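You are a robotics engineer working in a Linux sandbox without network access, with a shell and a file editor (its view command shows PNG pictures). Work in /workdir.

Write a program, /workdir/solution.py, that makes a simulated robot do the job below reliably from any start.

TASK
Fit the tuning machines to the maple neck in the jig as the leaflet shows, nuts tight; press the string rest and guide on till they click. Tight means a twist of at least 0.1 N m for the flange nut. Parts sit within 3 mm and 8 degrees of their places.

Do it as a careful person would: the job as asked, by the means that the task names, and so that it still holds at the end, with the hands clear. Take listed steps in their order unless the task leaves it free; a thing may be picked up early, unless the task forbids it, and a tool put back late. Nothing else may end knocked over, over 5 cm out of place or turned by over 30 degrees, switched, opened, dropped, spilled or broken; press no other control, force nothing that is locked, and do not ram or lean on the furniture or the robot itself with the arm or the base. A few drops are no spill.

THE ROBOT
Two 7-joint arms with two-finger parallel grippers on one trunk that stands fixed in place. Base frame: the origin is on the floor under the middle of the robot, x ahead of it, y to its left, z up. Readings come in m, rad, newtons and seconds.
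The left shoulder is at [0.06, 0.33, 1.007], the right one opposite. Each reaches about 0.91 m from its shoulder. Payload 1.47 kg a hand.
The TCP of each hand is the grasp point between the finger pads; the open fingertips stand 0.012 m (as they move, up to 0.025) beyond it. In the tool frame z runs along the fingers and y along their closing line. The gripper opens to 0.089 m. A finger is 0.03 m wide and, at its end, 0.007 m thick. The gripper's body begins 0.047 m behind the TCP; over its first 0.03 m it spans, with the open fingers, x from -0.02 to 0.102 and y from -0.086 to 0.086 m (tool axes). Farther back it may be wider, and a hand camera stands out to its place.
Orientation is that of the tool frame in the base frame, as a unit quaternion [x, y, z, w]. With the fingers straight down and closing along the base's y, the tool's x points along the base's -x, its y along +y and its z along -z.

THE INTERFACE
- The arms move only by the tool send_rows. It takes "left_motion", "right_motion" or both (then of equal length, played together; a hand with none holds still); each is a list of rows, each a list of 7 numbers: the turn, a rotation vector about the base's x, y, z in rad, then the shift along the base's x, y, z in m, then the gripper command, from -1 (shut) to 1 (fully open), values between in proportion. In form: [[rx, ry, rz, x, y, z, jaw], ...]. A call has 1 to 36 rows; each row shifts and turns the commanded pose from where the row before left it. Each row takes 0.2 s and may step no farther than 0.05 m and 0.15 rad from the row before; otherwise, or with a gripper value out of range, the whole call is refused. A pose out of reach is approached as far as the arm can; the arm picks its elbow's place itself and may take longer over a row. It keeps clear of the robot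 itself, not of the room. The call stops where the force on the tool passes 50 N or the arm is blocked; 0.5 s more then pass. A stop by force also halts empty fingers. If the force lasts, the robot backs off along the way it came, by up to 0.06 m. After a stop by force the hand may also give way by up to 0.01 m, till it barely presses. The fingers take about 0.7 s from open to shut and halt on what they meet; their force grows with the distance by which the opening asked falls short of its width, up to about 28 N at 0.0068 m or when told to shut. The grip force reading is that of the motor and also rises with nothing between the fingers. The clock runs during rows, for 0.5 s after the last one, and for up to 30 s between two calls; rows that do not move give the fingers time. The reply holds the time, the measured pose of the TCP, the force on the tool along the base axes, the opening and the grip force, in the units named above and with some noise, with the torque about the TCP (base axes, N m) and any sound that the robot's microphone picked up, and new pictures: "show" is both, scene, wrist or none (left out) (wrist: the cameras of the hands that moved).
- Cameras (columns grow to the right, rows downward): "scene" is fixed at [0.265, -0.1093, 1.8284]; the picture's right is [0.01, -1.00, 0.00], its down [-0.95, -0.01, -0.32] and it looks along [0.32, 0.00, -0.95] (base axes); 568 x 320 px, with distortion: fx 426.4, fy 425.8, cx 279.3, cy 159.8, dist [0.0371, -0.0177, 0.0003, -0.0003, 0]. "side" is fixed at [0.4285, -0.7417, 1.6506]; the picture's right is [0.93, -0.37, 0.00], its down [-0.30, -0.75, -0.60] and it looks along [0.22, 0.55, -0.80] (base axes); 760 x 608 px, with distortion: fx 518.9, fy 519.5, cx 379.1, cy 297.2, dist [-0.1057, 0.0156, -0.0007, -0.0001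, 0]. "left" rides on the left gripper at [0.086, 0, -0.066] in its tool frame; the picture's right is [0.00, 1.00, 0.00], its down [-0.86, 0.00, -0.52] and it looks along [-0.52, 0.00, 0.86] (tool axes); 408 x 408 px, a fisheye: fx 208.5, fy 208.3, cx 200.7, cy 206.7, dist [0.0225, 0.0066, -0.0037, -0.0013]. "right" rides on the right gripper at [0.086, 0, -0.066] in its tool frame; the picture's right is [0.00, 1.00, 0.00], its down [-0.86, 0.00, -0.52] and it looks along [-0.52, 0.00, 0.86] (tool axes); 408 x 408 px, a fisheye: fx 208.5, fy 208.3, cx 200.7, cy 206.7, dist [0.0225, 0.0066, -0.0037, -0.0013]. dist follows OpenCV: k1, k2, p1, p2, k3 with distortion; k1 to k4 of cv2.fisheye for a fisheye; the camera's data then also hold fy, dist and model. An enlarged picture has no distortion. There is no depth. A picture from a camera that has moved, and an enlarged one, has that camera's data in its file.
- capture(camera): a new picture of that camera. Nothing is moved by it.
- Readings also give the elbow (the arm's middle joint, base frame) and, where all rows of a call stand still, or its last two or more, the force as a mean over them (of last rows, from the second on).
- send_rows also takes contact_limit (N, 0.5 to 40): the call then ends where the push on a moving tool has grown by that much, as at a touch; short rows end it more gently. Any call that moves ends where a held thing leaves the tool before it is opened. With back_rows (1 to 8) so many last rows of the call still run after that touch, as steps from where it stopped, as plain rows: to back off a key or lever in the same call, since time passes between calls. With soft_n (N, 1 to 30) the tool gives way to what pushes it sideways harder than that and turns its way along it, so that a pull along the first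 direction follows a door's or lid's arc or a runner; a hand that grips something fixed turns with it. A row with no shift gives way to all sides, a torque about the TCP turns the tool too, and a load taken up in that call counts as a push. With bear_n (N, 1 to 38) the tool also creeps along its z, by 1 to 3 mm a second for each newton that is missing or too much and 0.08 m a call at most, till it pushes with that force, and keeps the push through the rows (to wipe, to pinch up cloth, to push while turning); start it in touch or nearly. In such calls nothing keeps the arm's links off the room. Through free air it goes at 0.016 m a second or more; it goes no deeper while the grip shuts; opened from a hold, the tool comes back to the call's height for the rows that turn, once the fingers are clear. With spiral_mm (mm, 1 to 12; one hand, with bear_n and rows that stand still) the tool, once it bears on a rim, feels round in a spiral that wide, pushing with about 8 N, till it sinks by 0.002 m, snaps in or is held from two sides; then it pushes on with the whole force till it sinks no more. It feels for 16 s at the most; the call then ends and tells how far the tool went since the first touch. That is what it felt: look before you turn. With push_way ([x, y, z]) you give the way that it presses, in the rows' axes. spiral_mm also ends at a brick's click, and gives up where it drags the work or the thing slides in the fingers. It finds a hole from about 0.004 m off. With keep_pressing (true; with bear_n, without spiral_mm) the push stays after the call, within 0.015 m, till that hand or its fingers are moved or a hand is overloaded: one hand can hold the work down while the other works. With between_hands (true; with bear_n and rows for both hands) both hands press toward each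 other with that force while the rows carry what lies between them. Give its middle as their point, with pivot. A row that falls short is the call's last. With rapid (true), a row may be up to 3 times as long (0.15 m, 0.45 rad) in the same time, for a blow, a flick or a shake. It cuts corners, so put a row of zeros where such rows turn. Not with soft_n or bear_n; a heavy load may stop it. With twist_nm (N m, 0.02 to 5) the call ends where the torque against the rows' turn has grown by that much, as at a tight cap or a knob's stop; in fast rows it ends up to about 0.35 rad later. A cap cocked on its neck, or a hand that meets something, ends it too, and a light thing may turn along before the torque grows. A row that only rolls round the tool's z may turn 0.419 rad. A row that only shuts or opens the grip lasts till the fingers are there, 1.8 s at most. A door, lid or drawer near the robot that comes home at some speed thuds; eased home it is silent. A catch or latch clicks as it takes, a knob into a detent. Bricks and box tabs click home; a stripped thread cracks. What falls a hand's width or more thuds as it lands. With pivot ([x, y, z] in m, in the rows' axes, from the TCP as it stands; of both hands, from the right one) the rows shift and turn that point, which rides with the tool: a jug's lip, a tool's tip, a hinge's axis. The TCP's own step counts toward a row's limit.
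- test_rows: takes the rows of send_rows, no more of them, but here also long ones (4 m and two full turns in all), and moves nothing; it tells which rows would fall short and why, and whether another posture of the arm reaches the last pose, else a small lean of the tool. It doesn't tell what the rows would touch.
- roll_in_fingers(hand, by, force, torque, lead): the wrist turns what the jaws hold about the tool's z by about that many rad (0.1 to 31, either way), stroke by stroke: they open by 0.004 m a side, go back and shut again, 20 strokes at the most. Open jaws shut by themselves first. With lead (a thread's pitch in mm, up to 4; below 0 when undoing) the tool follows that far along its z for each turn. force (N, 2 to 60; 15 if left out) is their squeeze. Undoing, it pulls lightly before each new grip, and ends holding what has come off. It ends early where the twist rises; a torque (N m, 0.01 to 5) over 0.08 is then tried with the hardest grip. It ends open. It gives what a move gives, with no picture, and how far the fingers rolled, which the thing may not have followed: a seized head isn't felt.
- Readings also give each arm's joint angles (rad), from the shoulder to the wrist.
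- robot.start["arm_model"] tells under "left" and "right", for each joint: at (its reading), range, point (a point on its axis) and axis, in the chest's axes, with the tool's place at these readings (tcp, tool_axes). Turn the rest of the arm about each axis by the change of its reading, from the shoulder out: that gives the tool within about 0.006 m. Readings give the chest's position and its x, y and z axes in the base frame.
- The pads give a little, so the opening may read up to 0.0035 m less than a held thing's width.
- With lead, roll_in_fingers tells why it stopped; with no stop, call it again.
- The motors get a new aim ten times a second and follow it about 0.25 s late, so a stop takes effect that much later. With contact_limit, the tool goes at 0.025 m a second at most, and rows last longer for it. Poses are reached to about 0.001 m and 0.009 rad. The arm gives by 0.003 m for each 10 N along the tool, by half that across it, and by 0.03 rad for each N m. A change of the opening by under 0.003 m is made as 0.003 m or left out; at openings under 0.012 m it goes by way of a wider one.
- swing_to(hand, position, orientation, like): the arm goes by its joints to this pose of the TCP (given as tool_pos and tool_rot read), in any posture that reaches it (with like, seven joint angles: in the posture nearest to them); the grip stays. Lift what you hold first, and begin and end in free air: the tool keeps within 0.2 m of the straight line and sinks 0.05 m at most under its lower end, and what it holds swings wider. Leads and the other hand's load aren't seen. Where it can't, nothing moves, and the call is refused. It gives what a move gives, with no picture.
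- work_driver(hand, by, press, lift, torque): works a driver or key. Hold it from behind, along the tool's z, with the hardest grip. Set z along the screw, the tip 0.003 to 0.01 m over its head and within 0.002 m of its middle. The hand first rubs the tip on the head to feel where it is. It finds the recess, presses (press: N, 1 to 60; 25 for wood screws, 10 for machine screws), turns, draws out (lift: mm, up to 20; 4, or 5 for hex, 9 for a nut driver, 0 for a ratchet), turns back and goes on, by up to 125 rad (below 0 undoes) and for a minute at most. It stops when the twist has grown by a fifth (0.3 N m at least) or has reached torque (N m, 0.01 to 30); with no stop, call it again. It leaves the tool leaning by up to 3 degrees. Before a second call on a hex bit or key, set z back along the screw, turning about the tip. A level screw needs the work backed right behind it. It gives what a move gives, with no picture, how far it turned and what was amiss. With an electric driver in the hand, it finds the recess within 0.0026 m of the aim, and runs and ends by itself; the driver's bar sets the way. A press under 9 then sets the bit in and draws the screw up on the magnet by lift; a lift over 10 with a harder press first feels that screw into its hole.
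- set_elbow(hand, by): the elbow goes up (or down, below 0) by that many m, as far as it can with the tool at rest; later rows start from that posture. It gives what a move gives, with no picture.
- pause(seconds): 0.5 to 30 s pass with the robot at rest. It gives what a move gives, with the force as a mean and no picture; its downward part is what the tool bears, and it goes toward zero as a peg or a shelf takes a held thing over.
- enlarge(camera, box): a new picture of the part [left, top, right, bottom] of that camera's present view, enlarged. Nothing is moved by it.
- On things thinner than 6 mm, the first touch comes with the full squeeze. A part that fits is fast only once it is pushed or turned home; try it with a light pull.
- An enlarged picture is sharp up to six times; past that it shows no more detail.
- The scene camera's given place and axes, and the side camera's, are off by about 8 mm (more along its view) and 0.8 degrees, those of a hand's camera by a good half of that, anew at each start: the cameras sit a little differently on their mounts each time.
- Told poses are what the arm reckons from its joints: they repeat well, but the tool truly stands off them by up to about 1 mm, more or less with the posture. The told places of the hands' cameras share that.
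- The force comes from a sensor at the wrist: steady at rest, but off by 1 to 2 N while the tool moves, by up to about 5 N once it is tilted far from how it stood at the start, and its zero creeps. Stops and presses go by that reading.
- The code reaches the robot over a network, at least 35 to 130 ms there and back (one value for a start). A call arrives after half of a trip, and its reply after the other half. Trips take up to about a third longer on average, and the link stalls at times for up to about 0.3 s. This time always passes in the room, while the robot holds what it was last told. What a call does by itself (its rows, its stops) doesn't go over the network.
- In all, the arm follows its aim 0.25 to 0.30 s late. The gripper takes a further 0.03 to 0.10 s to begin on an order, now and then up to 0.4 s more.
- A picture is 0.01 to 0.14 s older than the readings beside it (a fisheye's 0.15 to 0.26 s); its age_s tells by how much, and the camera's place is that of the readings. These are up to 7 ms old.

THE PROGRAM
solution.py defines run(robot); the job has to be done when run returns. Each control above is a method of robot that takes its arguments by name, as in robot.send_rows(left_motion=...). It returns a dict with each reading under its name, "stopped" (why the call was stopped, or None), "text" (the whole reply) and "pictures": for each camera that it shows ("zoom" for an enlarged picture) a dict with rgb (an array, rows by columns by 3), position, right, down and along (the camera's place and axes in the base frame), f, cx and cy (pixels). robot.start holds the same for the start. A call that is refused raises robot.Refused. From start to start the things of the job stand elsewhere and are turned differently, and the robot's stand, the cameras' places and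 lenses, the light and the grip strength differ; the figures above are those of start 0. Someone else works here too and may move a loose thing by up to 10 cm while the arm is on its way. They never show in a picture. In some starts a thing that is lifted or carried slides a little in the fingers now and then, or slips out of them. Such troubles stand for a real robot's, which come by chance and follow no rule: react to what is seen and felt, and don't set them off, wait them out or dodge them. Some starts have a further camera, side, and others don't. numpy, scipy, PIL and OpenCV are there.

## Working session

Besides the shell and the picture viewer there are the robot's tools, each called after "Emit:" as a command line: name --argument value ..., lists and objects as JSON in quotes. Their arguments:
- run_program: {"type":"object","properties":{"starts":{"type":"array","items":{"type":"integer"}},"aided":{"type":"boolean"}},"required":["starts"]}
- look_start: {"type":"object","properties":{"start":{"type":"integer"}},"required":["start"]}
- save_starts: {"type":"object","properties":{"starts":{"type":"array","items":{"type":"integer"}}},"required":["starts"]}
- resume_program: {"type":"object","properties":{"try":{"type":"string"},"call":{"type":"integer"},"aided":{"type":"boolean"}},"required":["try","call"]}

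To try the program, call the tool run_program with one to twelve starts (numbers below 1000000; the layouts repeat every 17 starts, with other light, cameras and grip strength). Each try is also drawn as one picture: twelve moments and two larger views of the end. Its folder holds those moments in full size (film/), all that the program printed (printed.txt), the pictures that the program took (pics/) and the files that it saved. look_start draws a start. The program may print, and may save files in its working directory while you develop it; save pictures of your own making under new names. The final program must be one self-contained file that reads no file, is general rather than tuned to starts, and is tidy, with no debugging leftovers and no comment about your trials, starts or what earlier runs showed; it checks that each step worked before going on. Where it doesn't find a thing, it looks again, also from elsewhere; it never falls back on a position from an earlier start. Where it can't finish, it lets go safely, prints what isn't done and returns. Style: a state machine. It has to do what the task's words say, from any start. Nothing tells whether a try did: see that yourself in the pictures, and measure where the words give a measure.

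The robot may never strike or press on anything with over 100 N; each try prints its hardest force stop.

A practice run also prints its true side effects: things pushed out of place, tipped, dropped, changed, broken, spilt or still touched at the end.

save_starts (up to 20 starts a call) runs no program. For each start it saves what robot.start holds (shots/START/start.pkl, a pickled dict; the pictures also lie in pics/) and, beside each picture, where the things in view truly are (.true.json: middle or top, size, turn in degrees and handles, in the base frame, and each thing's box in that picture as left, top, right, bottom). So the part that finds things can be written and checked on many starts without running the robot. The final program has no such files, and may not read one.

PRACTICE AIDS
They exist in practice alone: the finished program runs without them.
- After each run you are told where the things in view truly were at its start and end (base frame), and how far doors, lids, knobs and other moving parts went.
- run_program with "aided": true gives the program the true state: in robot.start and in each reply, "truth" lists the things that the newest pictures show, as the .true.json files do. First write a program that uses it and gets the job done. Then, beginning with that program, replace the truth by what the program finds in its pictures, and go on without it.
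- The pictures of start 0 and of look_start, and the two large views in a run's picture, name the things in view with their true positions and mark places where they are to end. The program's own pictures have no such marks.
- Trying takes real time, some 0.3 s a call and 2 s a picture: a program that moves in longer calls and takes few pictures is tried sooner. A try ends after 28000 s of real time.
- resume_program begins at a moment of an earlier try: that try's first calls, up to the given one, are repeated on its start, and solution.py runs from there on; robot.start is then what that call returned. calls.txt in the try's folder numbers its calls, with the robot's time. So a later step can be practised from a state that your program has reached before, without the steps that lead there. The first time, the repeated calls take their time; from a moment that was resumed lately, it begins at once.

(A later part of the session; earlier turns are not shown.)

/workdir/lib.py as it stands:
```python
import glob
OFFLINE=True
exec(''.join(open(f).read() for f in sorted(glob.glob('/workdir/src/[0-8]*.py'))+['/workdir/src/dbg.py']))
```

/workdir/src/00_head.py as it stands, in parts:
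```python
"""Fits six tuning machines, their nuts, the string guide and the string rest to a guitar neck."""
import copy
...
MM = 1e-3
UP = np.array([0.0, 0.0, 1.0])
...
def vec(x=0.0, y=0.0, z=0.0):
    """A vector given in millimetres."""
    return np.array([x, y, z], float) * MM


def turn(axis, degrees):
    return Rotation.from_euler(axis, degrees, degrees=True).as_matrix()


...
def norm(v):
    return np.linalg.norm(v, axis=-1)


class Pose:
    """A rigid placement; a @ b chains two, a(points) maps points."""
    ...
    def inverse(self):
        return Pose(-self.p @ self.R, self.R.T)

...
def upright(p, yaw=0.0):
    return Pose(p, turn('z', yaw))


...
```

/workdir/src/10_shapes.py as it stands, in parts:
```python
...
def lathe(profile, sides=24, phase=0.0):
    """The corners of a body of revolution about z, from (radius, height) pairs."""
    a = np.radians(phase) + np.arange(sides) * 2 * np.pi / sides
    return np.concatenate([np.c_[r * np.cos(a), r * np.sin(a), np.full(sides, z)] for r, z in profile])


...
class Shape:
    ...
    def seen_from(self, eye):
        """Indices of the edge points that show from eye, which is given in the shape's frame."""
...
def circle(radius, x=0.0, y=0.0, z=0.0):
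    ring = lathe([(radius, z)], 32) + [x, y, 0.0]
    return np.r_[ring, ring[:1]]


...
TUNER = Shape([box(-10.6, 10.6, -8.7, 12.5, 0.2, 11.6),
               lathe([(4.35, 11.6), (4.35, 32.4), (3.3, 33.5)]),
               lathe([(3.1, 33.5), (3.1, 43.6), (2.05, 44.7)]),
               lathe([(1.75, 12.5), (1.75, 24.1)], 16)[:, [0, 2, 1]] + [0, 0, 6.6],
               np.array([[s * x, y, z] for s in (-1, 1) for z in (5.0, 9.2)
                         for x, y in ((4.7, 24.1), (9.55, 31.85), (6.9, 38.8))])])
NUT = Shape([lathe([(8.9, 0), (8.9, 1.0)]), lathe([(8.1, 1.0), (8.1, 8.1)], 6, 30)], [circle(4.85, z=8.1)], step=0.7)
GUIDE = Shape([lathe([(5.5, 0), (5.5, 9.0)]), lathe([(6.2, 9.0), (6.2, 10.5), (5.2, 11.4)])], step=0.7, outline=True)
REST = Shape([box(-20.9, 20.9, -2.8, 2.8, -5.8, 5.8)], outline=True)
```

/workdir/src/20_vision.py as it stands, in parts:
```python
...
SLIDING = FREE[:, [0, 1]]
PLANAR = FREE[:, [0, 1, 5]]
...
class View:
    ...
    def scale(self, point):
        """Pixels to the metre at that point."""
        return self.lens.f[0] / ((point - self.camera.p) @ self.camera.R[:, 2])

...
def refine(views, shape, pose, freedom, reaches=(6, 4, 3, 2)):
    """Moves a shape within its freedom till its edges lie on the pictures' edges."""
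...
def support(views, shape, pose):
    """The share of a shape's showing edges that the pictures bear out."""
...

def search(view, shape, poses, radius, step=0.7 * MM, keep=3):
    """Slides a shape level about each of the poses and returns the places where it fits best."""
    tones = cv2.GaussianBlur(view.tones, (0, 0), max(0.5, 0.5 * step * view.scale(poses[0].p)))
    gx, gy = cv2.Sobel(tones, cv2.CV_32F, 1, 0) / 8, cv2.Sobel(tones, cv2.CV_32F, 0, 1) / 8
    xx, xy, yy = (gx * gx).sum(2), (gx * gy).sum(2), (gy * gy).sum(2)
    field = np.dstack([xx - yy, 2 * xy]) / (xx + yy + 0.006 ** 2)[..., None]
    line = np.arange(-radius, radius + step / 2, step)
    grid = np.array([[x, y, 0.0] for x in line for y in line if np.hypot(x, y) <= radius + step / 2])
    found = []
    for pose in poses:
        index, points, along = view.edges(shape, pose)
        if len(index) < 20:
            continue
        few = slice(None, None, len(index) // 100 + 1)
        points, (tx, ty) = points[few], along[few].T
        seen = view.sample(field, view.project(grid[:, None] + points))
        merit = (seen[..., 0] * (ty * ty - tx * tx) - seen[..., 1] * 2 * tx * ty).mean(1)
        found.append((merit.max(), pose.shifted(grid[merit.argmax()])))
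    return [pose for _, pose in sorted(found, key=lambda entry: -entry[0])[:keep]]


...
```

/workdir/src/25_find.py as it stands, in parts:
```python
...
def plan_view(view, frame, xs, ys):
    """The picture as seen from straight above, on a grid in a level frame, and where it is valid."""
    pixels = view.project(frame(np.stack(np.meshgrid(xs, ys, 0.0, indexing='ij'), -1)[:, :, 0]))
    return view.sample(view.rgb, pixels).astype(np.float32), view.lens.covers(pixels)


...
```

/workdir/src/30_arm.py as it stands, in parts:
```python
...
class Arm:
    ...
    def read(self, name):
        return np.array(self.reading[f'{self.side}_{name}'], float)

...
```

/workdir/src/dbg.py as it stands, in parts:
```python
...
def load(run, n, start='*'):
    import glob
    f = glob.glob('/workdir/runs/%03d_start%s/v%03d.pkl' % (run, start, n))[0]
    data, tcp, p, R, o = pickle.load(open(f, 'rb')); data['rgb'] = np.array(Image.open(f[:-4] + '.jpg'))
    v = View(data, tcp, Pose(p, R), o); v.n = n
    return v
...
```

View /tmp/m.jpg

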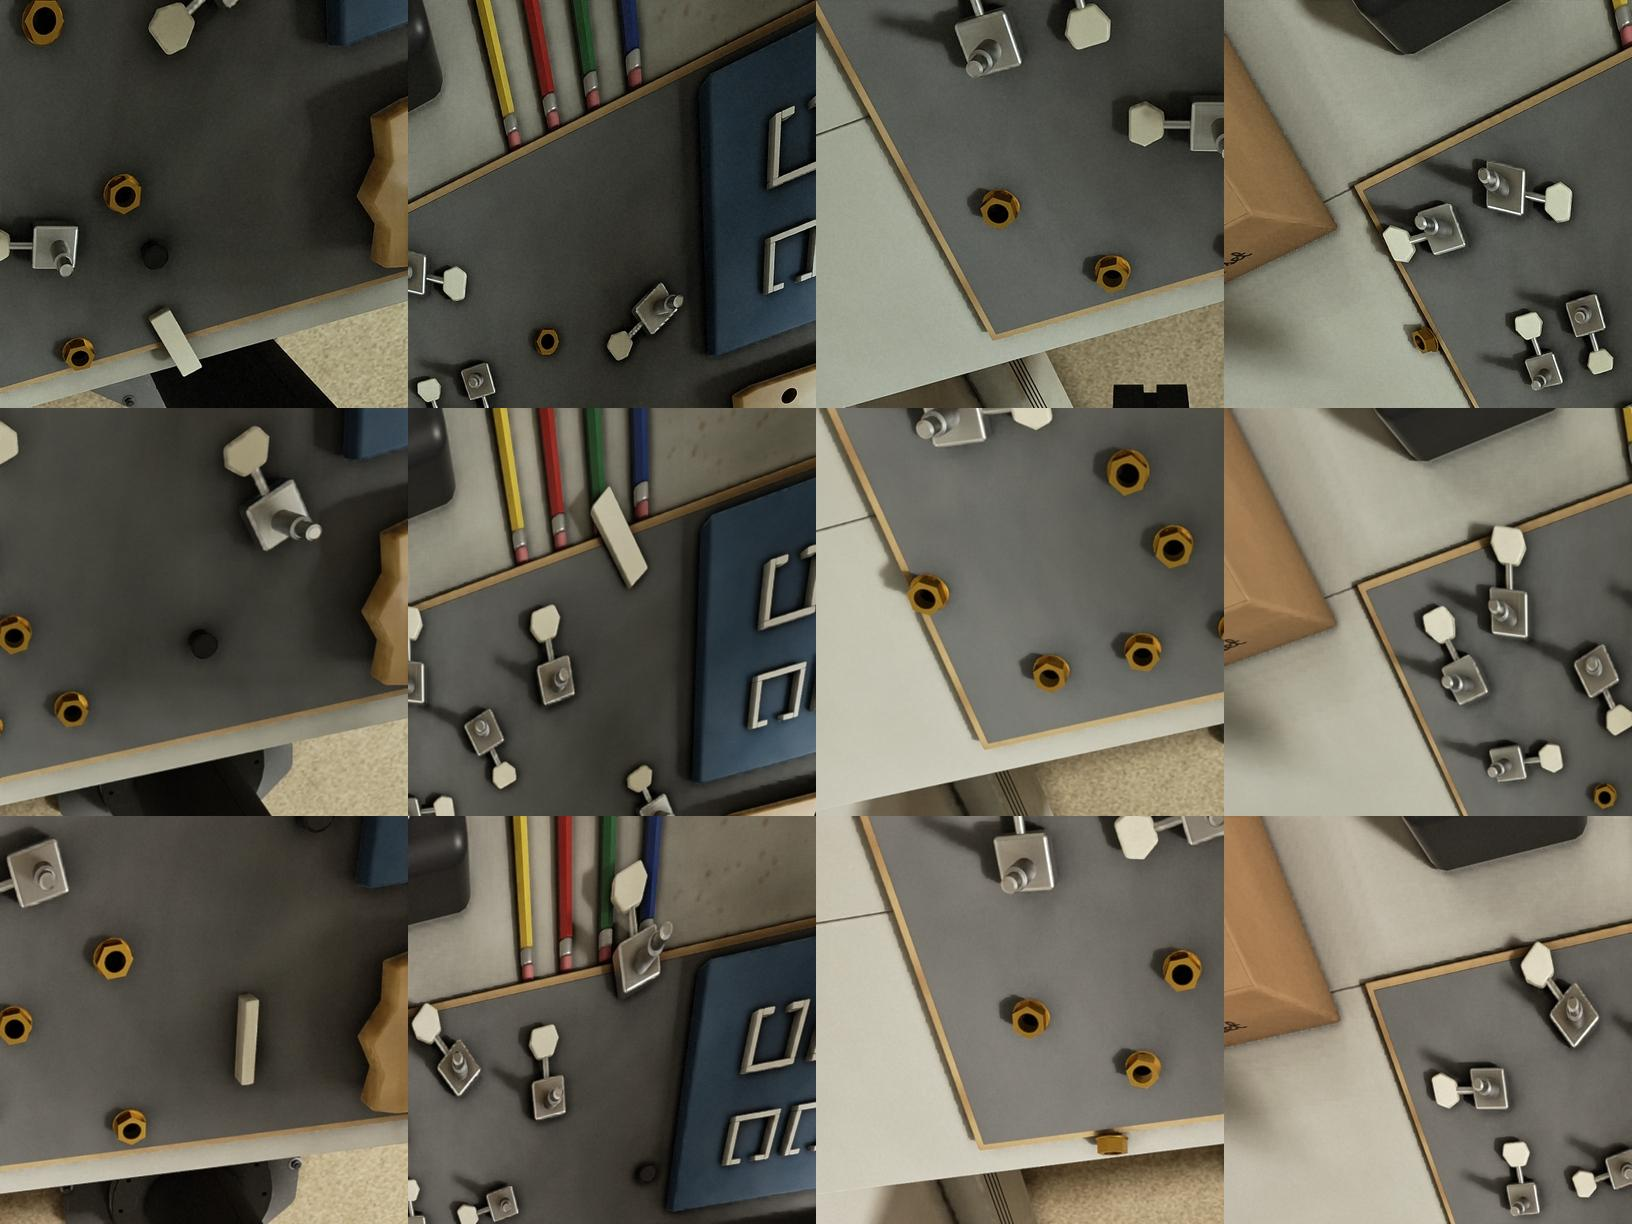

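```bash
cd /workdir; cat > src/27_parts.py <<'EOF'
# ---------------------------------------------------------------- loose parts

BOARD_HALF = vec(135, 460, 0)
BOARD_THICKNESS = 9 * MM


def brass(rgb, mat):
    red, green, blue = np.moveaxis(rgb / mat, -1, 0)
    return (red - blue > 0.4 * (red + blue)) & (green < 0.85 * red) & (green > 0.4 * red)


def pale(rgb, mat):
    ratio = rgb / mat
    return (ratio.min(-1) > 1.25) & (ratio.min(-1) > 0.7 * ratio.max(-1))


def dark(rgb, mat):
    grey = rgb.mean(-1)
    return grey < 0.75 * cv2.medianBlur(grey.astype(np.uint8), 31)


class Kind:
    """A sort of part: its shape, the ways it can stand, and a patch of its top that has a telling colour."""

    def __init__(self, name, shape, stances, period, colour, patch, least):
        self.name, self.shape, self.stances, self.period = name, shape, stances, period
        self.colour, self.patch, self.least = colour, np.array(patch, float) * MM, least
        self.freedom = PLANAR if period else SLIDING


class Part:
    """A part where it was seen, and how well the pictures bore that out."""

    def __init__(self, kind, pose, merit=1.0):
        self.kind, self.pose, self.merit = kind, pose, merit

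    @property
    def points(self):
        return self.pose(self.kind.shape.points)


ON_EDGE, FLAT = Pose(vec(z=5.8)), Pose(vec(z=2.8), turn('x', 90))
TUNERS = Kind('tuner', TUNER, [Pose()], 360, pale, [(x, y, 9) for x in (-4, 4) for y in (28, 35)], 0.42)
NUTS = Kind('nut', NUT, [Pose()], 60, brass, lathe([(6.2, 8)], 12), 0.5)
GUIDES = Kind('string guide', GUIDE, [Pose()], 0, dark, lathe([(3, 11)], 8), 0.5)
RESTS = Kind('string rest', REST, [FLAT, ON_EDGE], 180, pale, [(x, 0, 0) for x in range(-17, 18, 4)], 0.6)


def floor_under(board, point):
    """The height of the board or, beside it, of the table."""
    on_board = (np.abs(board.inverse()(point)) < BOARD_HALF)[:2].all()
    return board.p[2] - (0.0 if on_board else BOARD_THICKNESS)


class Survey:
    """Pictures taken from one place, joined to a plan of the bench at the height of the parts' tops."""

    def __init__(self, views, board, corner, size):
        self.views, self.board = views, board
        self.frame = board @ Pose(corner + 9 * MM * UP)
        xs, ys = (np.arange(0.0, length, MM) for length in size[:2])
        self.rgb, self.valid = np.zeros((len(xs), len(ys), 3), np.float32), np.zeros((len(xs), len(ys)), bool)
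        for view in views:
            rgb, valid = plan_view(view, self.frame, xs, ys)
            self.rgb[valid], self.valid[valid] = rgb[valid], True
        self.field = edge_field(np.sqrt(self.rgb / 255 + 0.01), 1.0) * cv2.erode(np.uint8(self.valid), np.ones((7, 7)))[..., None]

    def matched(self, image, points, weights):
        """The weighted sum of the image at the points, for every shift of them."""
        stencil = np.zeros((91, 91), np.float32)
        np.add.at(stencil, tuple(np.round(points[:, :2] / MM).astype(int).T + 45), weights / len(points))
        return cv2.filter2D(image.astype(np.float32), -1, stencil, borderType=cv2.BORDER_CONSTANT)

    def candidates(self, kind, stance, mat, count):
        """The places where the top of a part so standing matches the plan best."""
        coloured = kind.colour(self.rgb, mat) & self.valid
        shown = kind.shape.seen_from(stance.inverse()(UP))
        heights = stance(kind.shape.points[shown])[:, 2]
        shown = shown[(heights > 4 * MM) & (heights < 14 * MM)]
        poses = [upright(vec(), yaw) @ stance for yaw in range(0, kind.period or 1, 6)]
        merits = []
        for pose in poses:
            points, (tx, ty, _) = pose(kind.shape.points[shown]), (kind.shape.tangents[shown] @ pose.R.T).T
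            edges = self.matched(self.field[..., 0], points, tx * tx - ty * ty) - self.matched(self.field[..., 1], points, 2 * tx * ty)
            merits.append(edges * self.matched(coloured, pose(kind.patch), 1.0))
        best, which = np.max(merits, 0), np.argmax(merits, 0)
        for _ in range(count):
            i, j = np.unravel_index(best.argmax(), best.shape)
            if best[i, j] < 0.12:
                return
            spot = self.frame(vec(i, j, -9))
            yield upright(spot, self.frame.yaw) @ poses[which[i, j]], best[i, j]
            cv2.circle(best, (int(j), int(i)), 12, 0.0, -1)

    def parts(self, mat):
        fits = []
        for kind, count in ((TUNERS, 12), (NUTS, 12), (GUIDES, 6), (RESTS, 5)):
            for stance in kind.stances:
                for pose, m in self.candidates(kind, stance, mat, count):
                    pose = refine(self.views, kind.shape, pose, kind.freedom)
                    fits.append(Part(kind, pose, support(self.views, kind.shape, pose))); fits[-1].m=m
        return fits


EOF
python3 - <<'EOF'
s=open('/workdir/src/20_vision.py').read()
old=s[s.index("    tones = cv2.GaussianBlur(view.tones"):s.index("    line = np.arange(-radius")]
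s=s.replace(old,"    field = edge_field(view.tones, max(0.5, 0.5 * step * view.scale(poses[0].p)))\n")
s=s.replace('''def search(view''','''def edge_field(tones, blur):
    """At each pixel the cosine and sine of twice the edge's normal, weighted by how clear the edge is."""
    tones = cv2.GaussianBlur(tones, (0, 0), blur)
    gx, gy = cv2.Sobel(tones, cv2.CV_32F, 1, 0) / 8, cv2.Sobel(tones, cv2.CV_32F, 0, 1) / 8
    xx, xy, yy = (gx * gx).sum(2), (gx * gy).sum(2), (gy * gy).sum(2)
    return np.dstack([xx - yy, 2 * xy]) / (xx + yy + 0.006 ** 2)[..., None]


def search(view''')
open('/workdir/src/20_vision.py','w').write(s)
EOF
cat > tr.py <<'EOF'
import json,glob
NAMES={'tuning machine':TUNERS,'flange nut':NUTS,'string guide':GUIDES,'bone string rest':RESTS}
def truth(start):
    out=[]
    for t in json.load(open(f'/workdir/shots/{start%17}/pics/000_left.true.json'))['things']:
        if t['name'] in NAMES:
            k=NAMES[t['name']]; p=np.array(t['centre'])
            if k is TUNERS: p=upright(p,t['yaw'])(vec(y=-15))
            out.append((k,p,t['yaw'],t['tilt']))
    return out
EOF
cat > t3.py <<'EOF'
exec(open('lib.py').read()); exec(open('tr.py').read())
ims=[]
for st in (34, 35, 36, 37, 38, 40, 41, 42, 43, 46, 49, 50):
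    V=[load(32,n,st) for n in range(16,20)]
    p,R,_=pickle.load(open(f'runs/032_start{st}/board.pkl','rb')); b=Pose(p,R)
    t0=time.time()
    S=Survey(V,b,vec(-175,160,0),vec(350,340,0))
    mat=np.median(S.rgb[45:305,45:295].reshape(-1,3),0)
    F=S.parts(mat); T=truth(st); print(st,len(T),mat,round(time.time()-t0,1))
    for k in (TUNERS,NUTS,GUIDES,RESTS):
        s=''
        for f in F:
            if f.kind is k:
                d=min(norm((f.pose.p-t[1])[:2]) for t in T if t[0] is k)*1e3
                s+=(' %.2f/%.2f'%(f.m,f.merit))+('(%.0f)'%d if d<5 else 'X')
        print('  ',k.name[:8],s)
    ims.append(S.rgb.astype(np.uint8))
Image.fromarray(np.vstack([np.hstack(ims[i:i+4]) for i in (0,4,8)])).save('/tmp/m.jpg',quality=90)
EOF
python3 t3.py
```

```text
34 14 [63. 59. 52.] 3.2
   tuner  0.74/0.73(1) 0.74/0.60(1) 0.73/0.63(1) 0.73/0.67(1) 0.70/0.55(1) 0.68/0.68(1) 0.39/0.23X 0.38/0.31X 0.38/0.20X 0.36/0.18X 0.35/0.28X 0.35/0.23X
   nut  0.84/0.77(1) 0.82/0.74(1) 0.82/0.76(1) 0.82/0.76(1) 0.81/0.72(1) 0.80/0.75(1) 0.18/0.18X 0.14/0.16X 0.13/0.20X 0.12/0.19X
   string g  0.88/0.60X 0.87/0.33X 0.86/0.60X 0.84/0.26X 0.84/0.46X 0.83/0.48X
   string r  0.86/0.76(1) 0.78/0.62X 0.77/0.78X 0.77/0.62X 0.67/0.40X 0.83/0.37X 0.82/0.29X 0.81/0.32X 0.79/0.42X 0.75/0.37X
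35 14 [65. 66. 59.] 2.7
   tuner  0.72/0.69(1) 0.72/0.75(0) 0.71/0.67(1) 0.70/0.69(1) 0.68/0.65(1) 0.68/0.62(0) 0.40/0.18X 0.38/0.21X 0.36/0.33X 0.36/0.37X 0.35/0.26X 0.34/0.18X
   nut  0.87/0.69(1) 0.81/0.85(1) 0.81/0.80(1) 0.77/0.83(1) 0.70/0.79(1) 0.40/0.48(4) 0.18/0.22X 0.15/0.29X 0.15/0.16X
   string g  0.86/0.50X 0.82/0.58X 0.82/0.59X 0.82/0.51X 0.80/0.52X 0.71/0.91(1)
   string r  0.85/0.77(3) 0.80/0.69X 0.72/0.66X 0.70/0.45X 0.70/0.41X 0.83/0.38X 0.76/0.42X 0.74/0.37X 0.73/0.48X 0.72/0.45X
36 14 [83. 77. 65.] 3.0
   tuner  0.75/0.68(1) 0.74/0.62(1) 0.72/0.60(1) 0.71/0.68(1) 0.69/0.50(1) 0.69/0.59(1) 0.39/0.31X 0.37/0.21X 0.37/0.21X 0.37/0.28X 0.36/0.20X 0.34/0.19X
   nut  0.85/0.74(1) 0.83/0.62(1) 0.78/0.71(1) 0.77/0.73(1) 0.77/0.64(1) 0.76/0.69(1) 0.20/0.19X 0.19/0.22X 0.13/0.29X 0.13/0.27X 0.12/0.21X 0.12/0.28X
   string g  0.86/0.52X 0.85/0.56X 0.85/0.48X 0.84/0.44X 0.83/0.56X 0.81/0.42X
   string r  0.93/0.89(0) 0.80/0.61X 0.79/0.65X 0.76/0.66X 0.74/0.38X 0.83/0.34X 0.81/0.40X 0.81/0.48X 0.72/0.46X 0.72/0.41X
37 14 [84. 76. 67.] 3.1
   tuner  0.77/0.74(1) 0.75/0.70(1) 0.73/0.64(1) 0.68/0.64(1) 0.68/0.52(1) 0.63/0.63(1) 0.37/0.21X 0.37/0.28X 0.37/0.29X 0.36/0.20X 0.36/0.27X 0.35/0.19X
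   nut  0.87/0.75(1) 0.83/0.69(1) 0.82/0.68(1) 0.82/0.78(1) 0.80/0.79(1) 0.78/0.78(1) 0.19/0.21X 0.14/0.32X 0.13/0.31X
   string g  0.85/0.58X 0.84/0.48X 0.83/0.55X 0.83/0.55X 0.82/0.48X 0.82/0.73X
   string r  0.93/0.83(1) 0.78/0.68X 0.73/0.71X 0.70/0.39X 0.70/0.38X 0.84/0.32X 0.76/0.40X 0.75/0.41X 0.73/0.40X 0.72/0.42X
38 14 [80. 82. 77.] 2.6
   tuner  0.73/0.73(0) 0.72/0.66(1) 0.71/0.70(0) 0.71/0.64(1) 0.70/0.63(0) 0.69/0.56(1) 0.43/0.22X 0.39/0.25X 0.35/0.24X 0.34/0.31X 0.34/0.33X 0.32/0.16X
   nut  0.82/0.73(0) 0.81/0.80(0) 0.79/0.75(1) 0.77/0.79(1) 0.76/0.78(1) 0.71/0.73(1) 0.19/0.22X 0.13/0.22X
   string g  0.87/0.25X 0.85/0.46X 0.85/0.42X 0.84/0.57X 0.83/0.46X 0.77/0.66(3)
   string r  0.91/0.87(1) 0.78/0.58X 0.76/0.60X 0.71/0.71X 0.70/0.40X 0.83/0.34X 0.82/0.34X 0.74/0.38X 0.73/0.43X 0.73/0.48X
40 14 [100.  96.  84.] 2.7
   tuner  0.75/0.74(0) 0.73/0.65(0) 0.73/0.73(1) 0.70/0.67(0) 0.67/0.61(1) 0.63/0.68(0) 0.43/0.35X 0.37/0.20X 0.36/0.34X 0.35/0.28X 0.34/0.26X 0.33/0.31X
   nut  0.83/0.77(0) 0.80/0.70(0) 0.77/0.76(0) 0.76/0.80(0) 0.75/0.77(0) 0.37/0.28X 0.22/0.20X 0.19/0.17X 0.18/0.36X 0.15/0.22X 0.15/0.17X 0.15/0.15X
   string g  0.87/0.40X 0.85/0.42X 0.85/0.36X 0.84/0.59X 0.84/0.43X 0.75/0.73X
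   string r  0.81/0.68X 0.80/0.52X 0.79/0.45X 0.72/0.44(1) 0.71/0.41X 0.96/0.83(0) 0.85/0.39X 0.84/0.43X 0.72/0.28X 0.71/0.17X
41 14 [81. 80. 70.] 2.5
   tuner  0.75/0.63(1) 0.72/0.76(0) 0.72/0.66(1) 0.71/0.56(1) 0.69/0.57(0) 0.68/0.64(0) 0.41/0.19X 0.39/0.28X 0.37/0.19X 0.37/0.34X 0.36/0.19X 0.36/0.17X
   nut  0.86/0.75(1) 0.80/0.81(1) 0.78/0.75(0) 0.77/0.80(1) 0.77/0.74(0) 0.74/0.78(1) 0.18/0.18X
   string g  0.86/0.42X 0.86/0.58X 0.85/0.61X 0.85/0.40X 0.85/0.54X 0.82/0.44X
   string r  0.89/0.93(1) 0.79/0.66X 0.74/0.39X 0.72/0.36X 0.70/0.40X 0.84/0.35X 0.78/0.41X 0.74/0.42X 0.74/0.49X 0.74/0.17X
42 14 [67. 63. 53.] 2.6
   tuner  0.76/0.59(1) 0.73/0.57(1) 0.71/0.60(1) 0.70/0.64(1) 0.70/0.59(1) 0.65/0.63(1) 0.40/0.31X 0.39/0.24X 0.38/0.27X 0.37/0.25X 0.37/0.25X 0.36/0.22X
   nut  0.88/0.75(1) 0.78/0.75(1) 0.76/0.72(1) 0.76/0.74(1) 0.74/0.79(1) 0.68/0.68(1) 0.19/0.14X 0.15/0.24X 0.14/0.16X
   string g  0.86/0.46X 0.85/0.36X 0.85/0.37X 0.85/0.43X 0.84/0.39X 0.82/0.57X
   string r  0.84/0.81(1) 0.78/0.58X 0.74/0.58X 0.68/0.39X 0.68/0.37X 0.81/0.29X 0.74/0.32X 0.74/0.49X 0.73/0.46X 0.73/0.41X
43 14 [99. 94. 84.] 2.8
   tuner  0.75/0.63(1) 0.75/0.65(1) 0.74/0.67(1) 0.73/0.70(0) 0.73/0.65(1) 0.61/0.62(0) 0.38/0.35X 0.37/0.23X 0.35/0.26X 0.34/0.34X 0.34/0.19X 0.33/0.23X
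   nut  0.85/0.76(1) 0.80/0.82(1) 0.78/0.79(1) 0.78/0.76(1) 0.77/0.78(1) 0.55/0.32X 0.20/0.18X 0.18/0.21X 0.14/0.21X 0.13/0.40X
   string g  0.86/0.61X 0.86/0.44X 0.85/0.59X 0.85/0.40X 0.82/0.54X 0.59/0.32X
   string r  0.80/0.56(2) 0.78/0.67X 0.75/0.38X 0.69/0.34X 0.69/0.52X 0.95/0.95(1) 0.83/0.30X 0.76/0.33X 0.76/0.17X 0.74/0.26X
46 14 [96. 86. 75.] 2.7
   tuner  0.75/0.68(2) 0.73/0.74(1) 0.71/0.64(1) 0.70/0.62(1) 0.69/0.55(2) 0.60/0.57(2) 0.41/0.26X 0.36/0.23X 0.35/0.31X 0.35/0.26X 0.35/0.25X 0.34/0.21X
   nut  0.87/0.80(1) 0.82/0.80(1) 0.81/0.70(1) 0.77/0.75(1) 0.76/0.80(1) 0.49/0.38X 0.22/0.25X 0.14/0.21X 0.14/0.22X 0.13/0.28X 0.12/0.17X
   string g  0.87/0.46X 0.86/0.59X 0.86/0.43X 0.85/0.43X 0.85/0.38X 0.79/0.52(2)
   string r  0.90/0.78(1) 0.80/0.54X 0.80/0.68X 0.79/0.66X 0.75/0.47X 0.82/0.39X 0.82/0.42X 0.81/0.37X 0.74/0.34X 0.72/0.43X
49 14 [86. 85. 79.] 2.6
   tuner  0.75/0.77(1) 0.74/0.67(1) 0.74/0.65(1) 0.74/0.63(1) 0.71/0.71(1) 0.70/0.57(1) 0.38/0.26X 0.38/0.33X 0.37/0.31X 0.37/0.26X 0.35/0.25X 0.34/0.27X
   nut  0.89/0.74(0) 0.83/0.70(0) 0.80/0.72(0) 0.80/0.75(1) 0.75/0.54X 0.75/0.75(0) 0.20/0.20X 0.16/0.18X 0.12/0.19X
   string g  0.86/0.42X 0.85/0.47X 0.85/0.55X 0.84/0.56X 0.84/0.58X 0.79/0.48X
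   string r  0.88/0.88(1) 0.79/0.69X 0.78/0.53X 0.77/0.41X 0.76/0.39X 0.83/0.31X 0.83/0.35X 0.78/0.41X 0.75/0.16X 0.71/0.16X
50 14 [97. 97. 98.] 2.7
   tuner  0.74/0.57(1) 0.73/0.66(1) 0.72/0.56(1) 0.70/0.63(0) 0.69/0.57(0) 0.67/0.57(1) 0.39/0.30X 0.38/0.25X 0.38/0.19X 0.38/0.23X 0.37/0.18X 0.35/0.29X
   nut  0.87/0.71(0) 0.85/0.65(1) 0.83/0.66(0) 0.79/0.74(0) 0.78/0.65(0) 0.72/0.61(0) 0.18/0.19X 0.15/0.27X 0.14/0.16X 0.14/0.19X 0.14/0.21X 0.13/0.22X
   string g  0.86/0.54X 0.86/0.57X 0.85/0.46X 0.85/0.36X 0.85/0.44X 0.81/0.42X
   string r  0.78/0.73X 0.77/0.69X 0.76/0.71X 0.73/0.52(3) 0.71/0.41X 0.96/0.91(0) 0.84/0.39X 0.83/0.41X 0.82/0.30X 0.71/0.34X
```

View /tmp/m.jpg

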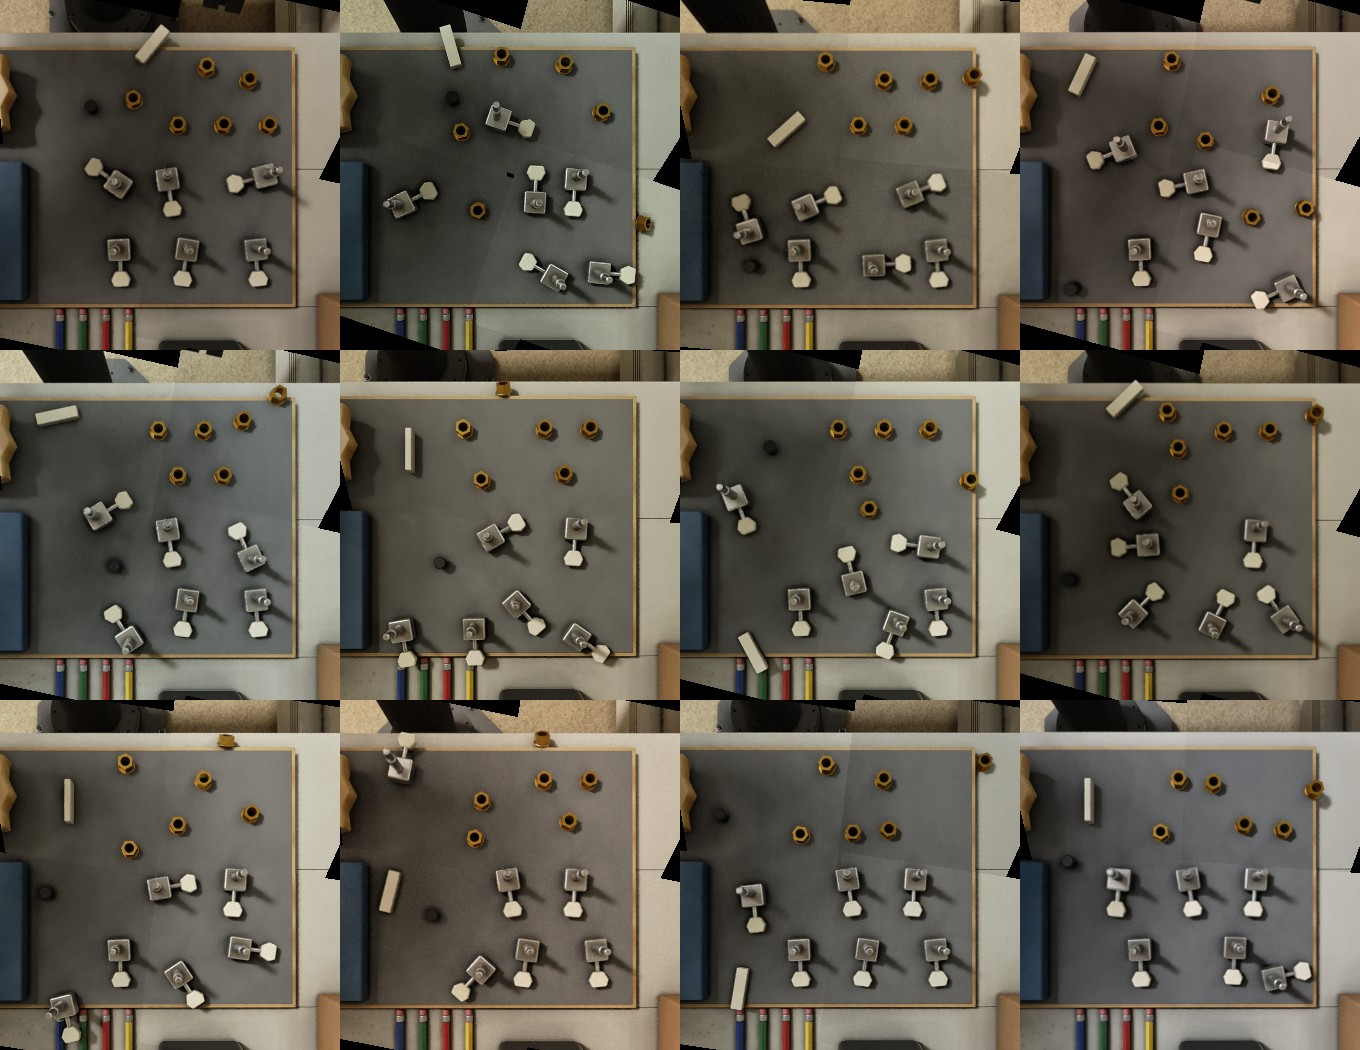

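```bash
cd /workdir && ls && wc -l src/*.py && cat src/00_head.py src/10_shapes.py
```

```text
ba.py
ba2.py
c5.py
cal5.npy
dims.py
dims2.py
e1.py
e10.py
e11.py
e12.py
e13.py
e14.py
e15.py
e16.py
e17.py
e2.py
e3.py
e4.py
e5.py
e6.py
e7.py
e8.py
e9.py
g1.py
g2.py
g3.py
lib.py
lib0.py
mk.sh
mont.py
pics
runs
shots
solution.py
src
start0
t1.py
t2.py
t3.py
tab.py
tr.py
vis0.py
   88 src/00_head.py
   88 src/10_shapes.py
  181 src/20_vision.py
   45 src/25_find.py
  104 src/27_parts.py
  142 src/30_arm.py
   87 src/50_job.py
   49 src/dbg.py
  784 total
"""Fits six tuning machines, their nuts, the string guide and the string rest to a guitar neck."""
import copy
import itertools

import cv2
import numpy as np
from scipy.optimize import least_squares
from scipy.spatial import ConvexHull
from scipy.spatial.transform import Rotation

MM = 1e-3
UP = np.array([0.0, 0.0, 1.0])


class Trouble(Exception):
    """A step cannot be finished."""


# ---------------------------------------------------------------- geometry

def vec(x=0.0, y=0.0, z=0.0):
    """A vector given in millimetres."""
    return np.array([x, y, z], float) * MM


def turn(axis, degrees):
    return Rotation.from_euler(axis, degrees, degrees=True).as_matrix()


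def rotvec(matrix):
    return Rotation.from_matrix(matrix).as_rotvec()


def wrap(degrees, period=360.0):
    return (degrees + period / 2) % period - period / 2


def heading(v):
    return np.degrees(np.arctan2(v[1], v[0]))


def norm(v):
    return np.linalg.norm(v, axis=-1)


class Pose:
    """A rigid placement; a @ b chains two, a(points) maps points."""

    def __init__(self, p=(0.0, 0.0, 0.0), R=np.eye(3)):
        self.p, self.R = np.array(p, float), np.array(R, float)

    def __call__(self, points):
        return np.asarray(points) @ self.R.T + self.p

    def __matmul__(self, other):
        return Pose(self(other.p), self.R @ other.R)

    def inverse(self):
        return Pose(-self.p @ self.R, self.R.T)

    def shifted(self, by):
        return Pose(self.p + by, self.R)

    def raised(self, by):
        return self.shifted(by * UP)

    def twisted(self, twist):
        """Shifted by twist[:3] and turned about its own origin by twist[3:], in outer axes."""
        return Pose(self.p + twist[:3], Rotation.from_rotvec(twist[3:]).as_matrix() @ self.R)

    @property
    def yaw(self):
        return heading(self.R[:, 1]) - 90.0

    @property
    def tilt(self):
        return np.degrees(np.arccos(np.clip(self.R[2, 2], -1.0, 1.0)))


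def upright(p, yaw=0.0):
    return Pose(p, turn('z', yaw))


def pointing(yaw, pitch=0.0):
    """Tool axes with the fingers down; a pitch above 0 leans the tool so that its camera rises."""
    return turn('z', yaw) @ turn('y', 180.0 + pitch)


# ---------------------------------------------------------------- shapes (millimetres)

def box(x0, x1, y0, y1, z0, z1):
    return np.array(list(itertools.product((x0, x1), (y0, y1), (z0, z1))), float)


def lathe(profile, sides=24, phase=0.0):
    """The corners of a body of revolution about z, from (radius, height) pairs."""
    a = np.radians(phase) + np.arange(sides) * 2 * np.pi / sides
    return np.concatenate([np.c_[r * np.cos(a), r * np.sin(a), np.full(sides, z)] for r, z in profile])


def blocked(planes, points, rays, margin):
    """Which of the segments from points along rays pass through a convex solid."""
    gap = points @ planes[:, :3].T + planes[:, 3] + margin
    rate = rays @ planes[:, :3].T
    rate[np.abs(rate) < 1e-12] = 1e-12
    t = -gap / rate
    return np.where(rate > 0, t, 1.0).min(1) > np.where(rate < 0, t, 0.0).max(1).clip(0.0)


def hull_planes(corners):
    return np.unique(ConvexHull(corners).equations.round(7), axis=0)


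class Shape:
    """Convex solids and flat rims, kept as points along their edges."""

    def __init__(self, solids, rims=(), step=1.0, outline=False):
        self.outline = outline
        self.solids = [corners * MM for corners in solids]
        self.planes = [hull_planes(corners) for corners in self.solids]
        edges = []
        for index, corners in enumerate(self.solids):
            hull = ConvexHull(corners)
            normals = hull.equations[:, :3]
            for face, side in itertools.product(range(len(normals)), range(3)):
                other = hull.neighbors[face, side]
                bend = normals[face] @ normals[other]
                if other > face and bend < 0.9999:
                    a, b = corners[np.delete(hull.simplices[face], side)]
                    edges.append((a, b, normals[face], normals[other], index, bend < 0.88 and not outline))
        for rim in rims:
            edges += [(a * MM, b * MM, UP, UP, -1, True) for a, b in zip(rim[:-1], rim[1:])]
        rows = []
        for a, b, *rest in edges:
            count = max(1, round(norm(b - a) / (step * MM)))
            rows += [(a + (b - a) * (i + 0.5) / count, (b - a) / norm(b - a), *rest) for i in range(count)]
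        self.points, self.tangents, self.left, self.right, self.solid, self.crease = map(np.array, zip(*rows))

    def seen_from(self, eye):
        """Indices of the edge points that show from eye, which is given in the shape's frame."""
        rays = eye - self.points
        a, b = (rays * self.left).sum(1) > 0, (rays * self.right).sum(1) > 0
        shown = np.flatnonzero((a != b) | (self.crease & a & b))
        for index, planes in enumerate(self.planes):
            back = rays[shown] * (0.3 if self.outline else 0.0)
            hidden = blocked(planes, self.points[shown] - back, rays[shown] + back, -2e-5 if self.outline else 2e-5)
            shown = shown[~hidden | (self.solid[shown] == index)]
        return shown


def circle(radius, x=0.0, y=0.0, z=0.0):
    ring = lathe([(radius, z)], 32) + [x, y, 0.0]
    return np.r_[ring, ring[:1]]


# The jig's frame lies on its plate amid the nests, the neck's on the headstock amid the holes;
# y runs toward the headstock's end. A part's frame lies in the middle of its foot.
POSTS = np.array([[x, y, 0.0] for y in (-40.0, 0.0, 40.0) for x in (24.0, -24.0)])
HOLE_RADIUS = 5.25
NEST_WALLS = [box(-14.5, -11.5, -14.5, 14.5, 0, 5.8), box(-11.5, 14.5, 11.5, 14.5, 0, 5.8),
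              box(-11.5, 14.5, -14.5, -11.5, 0, 5.8), box(11.5, 14.5, 5.1, 11.5, 0, 5.8),
              box(11.5, 14.5, -11.5, -5.1, 0, 5.8)]
NESTS = Shape([(wall + [26.0, y, 0.0]) * [np.sign(x), 1, 1] for x, y, _ in POSTS for wall in NEST_WALLS],
              step=2.5, outline=True)
HOLES = Shape([], [circle(HOLE_RADIUS, x, y) for x, y, _ in POSTS])
TUNER = Shape([box(-10.6, 10.6, -8.7, 12.5, 0.2, 11.6),
               lathe([(4.35, 11.6), (4.35, 32.4), (3.3, 33.5)]),
               lathe([(3.1, 33.5), (3.1, 43.6), (2.05, 44.7)]),
               lathe([(1.75, 12.5), (1.75, 24.1)], 16)[:, [0, 2, 1]] + [0, 0, 6.6],
               np.array([[s * x, y, z] for s in (-1, 1) for z in (5.0, 9.2)
                         for x, y in ((4.7, 24.1), (9.55, 31.85), (6.9, 38.8))])])
NUT = Shape([lathe([(8.9, 0), (8.9, 1.0)]), lathe([(8.1, 1.0), (8.1, 8.1)], 6, 30)], [circle(4.85, z=8.1)], step=0.7)
GUIDE = Shape([lathe([(5.5, 0), (5.5, 9.0)]), lathe([(6.2, 9.0), (6.2, 10.5), (5.2, 11.4)])], step=0.7, outline=True)
REST = Shape([box(-20.9, 20.9, -2.8, 2.8, -5.8, 5.8)], outline=True)
```

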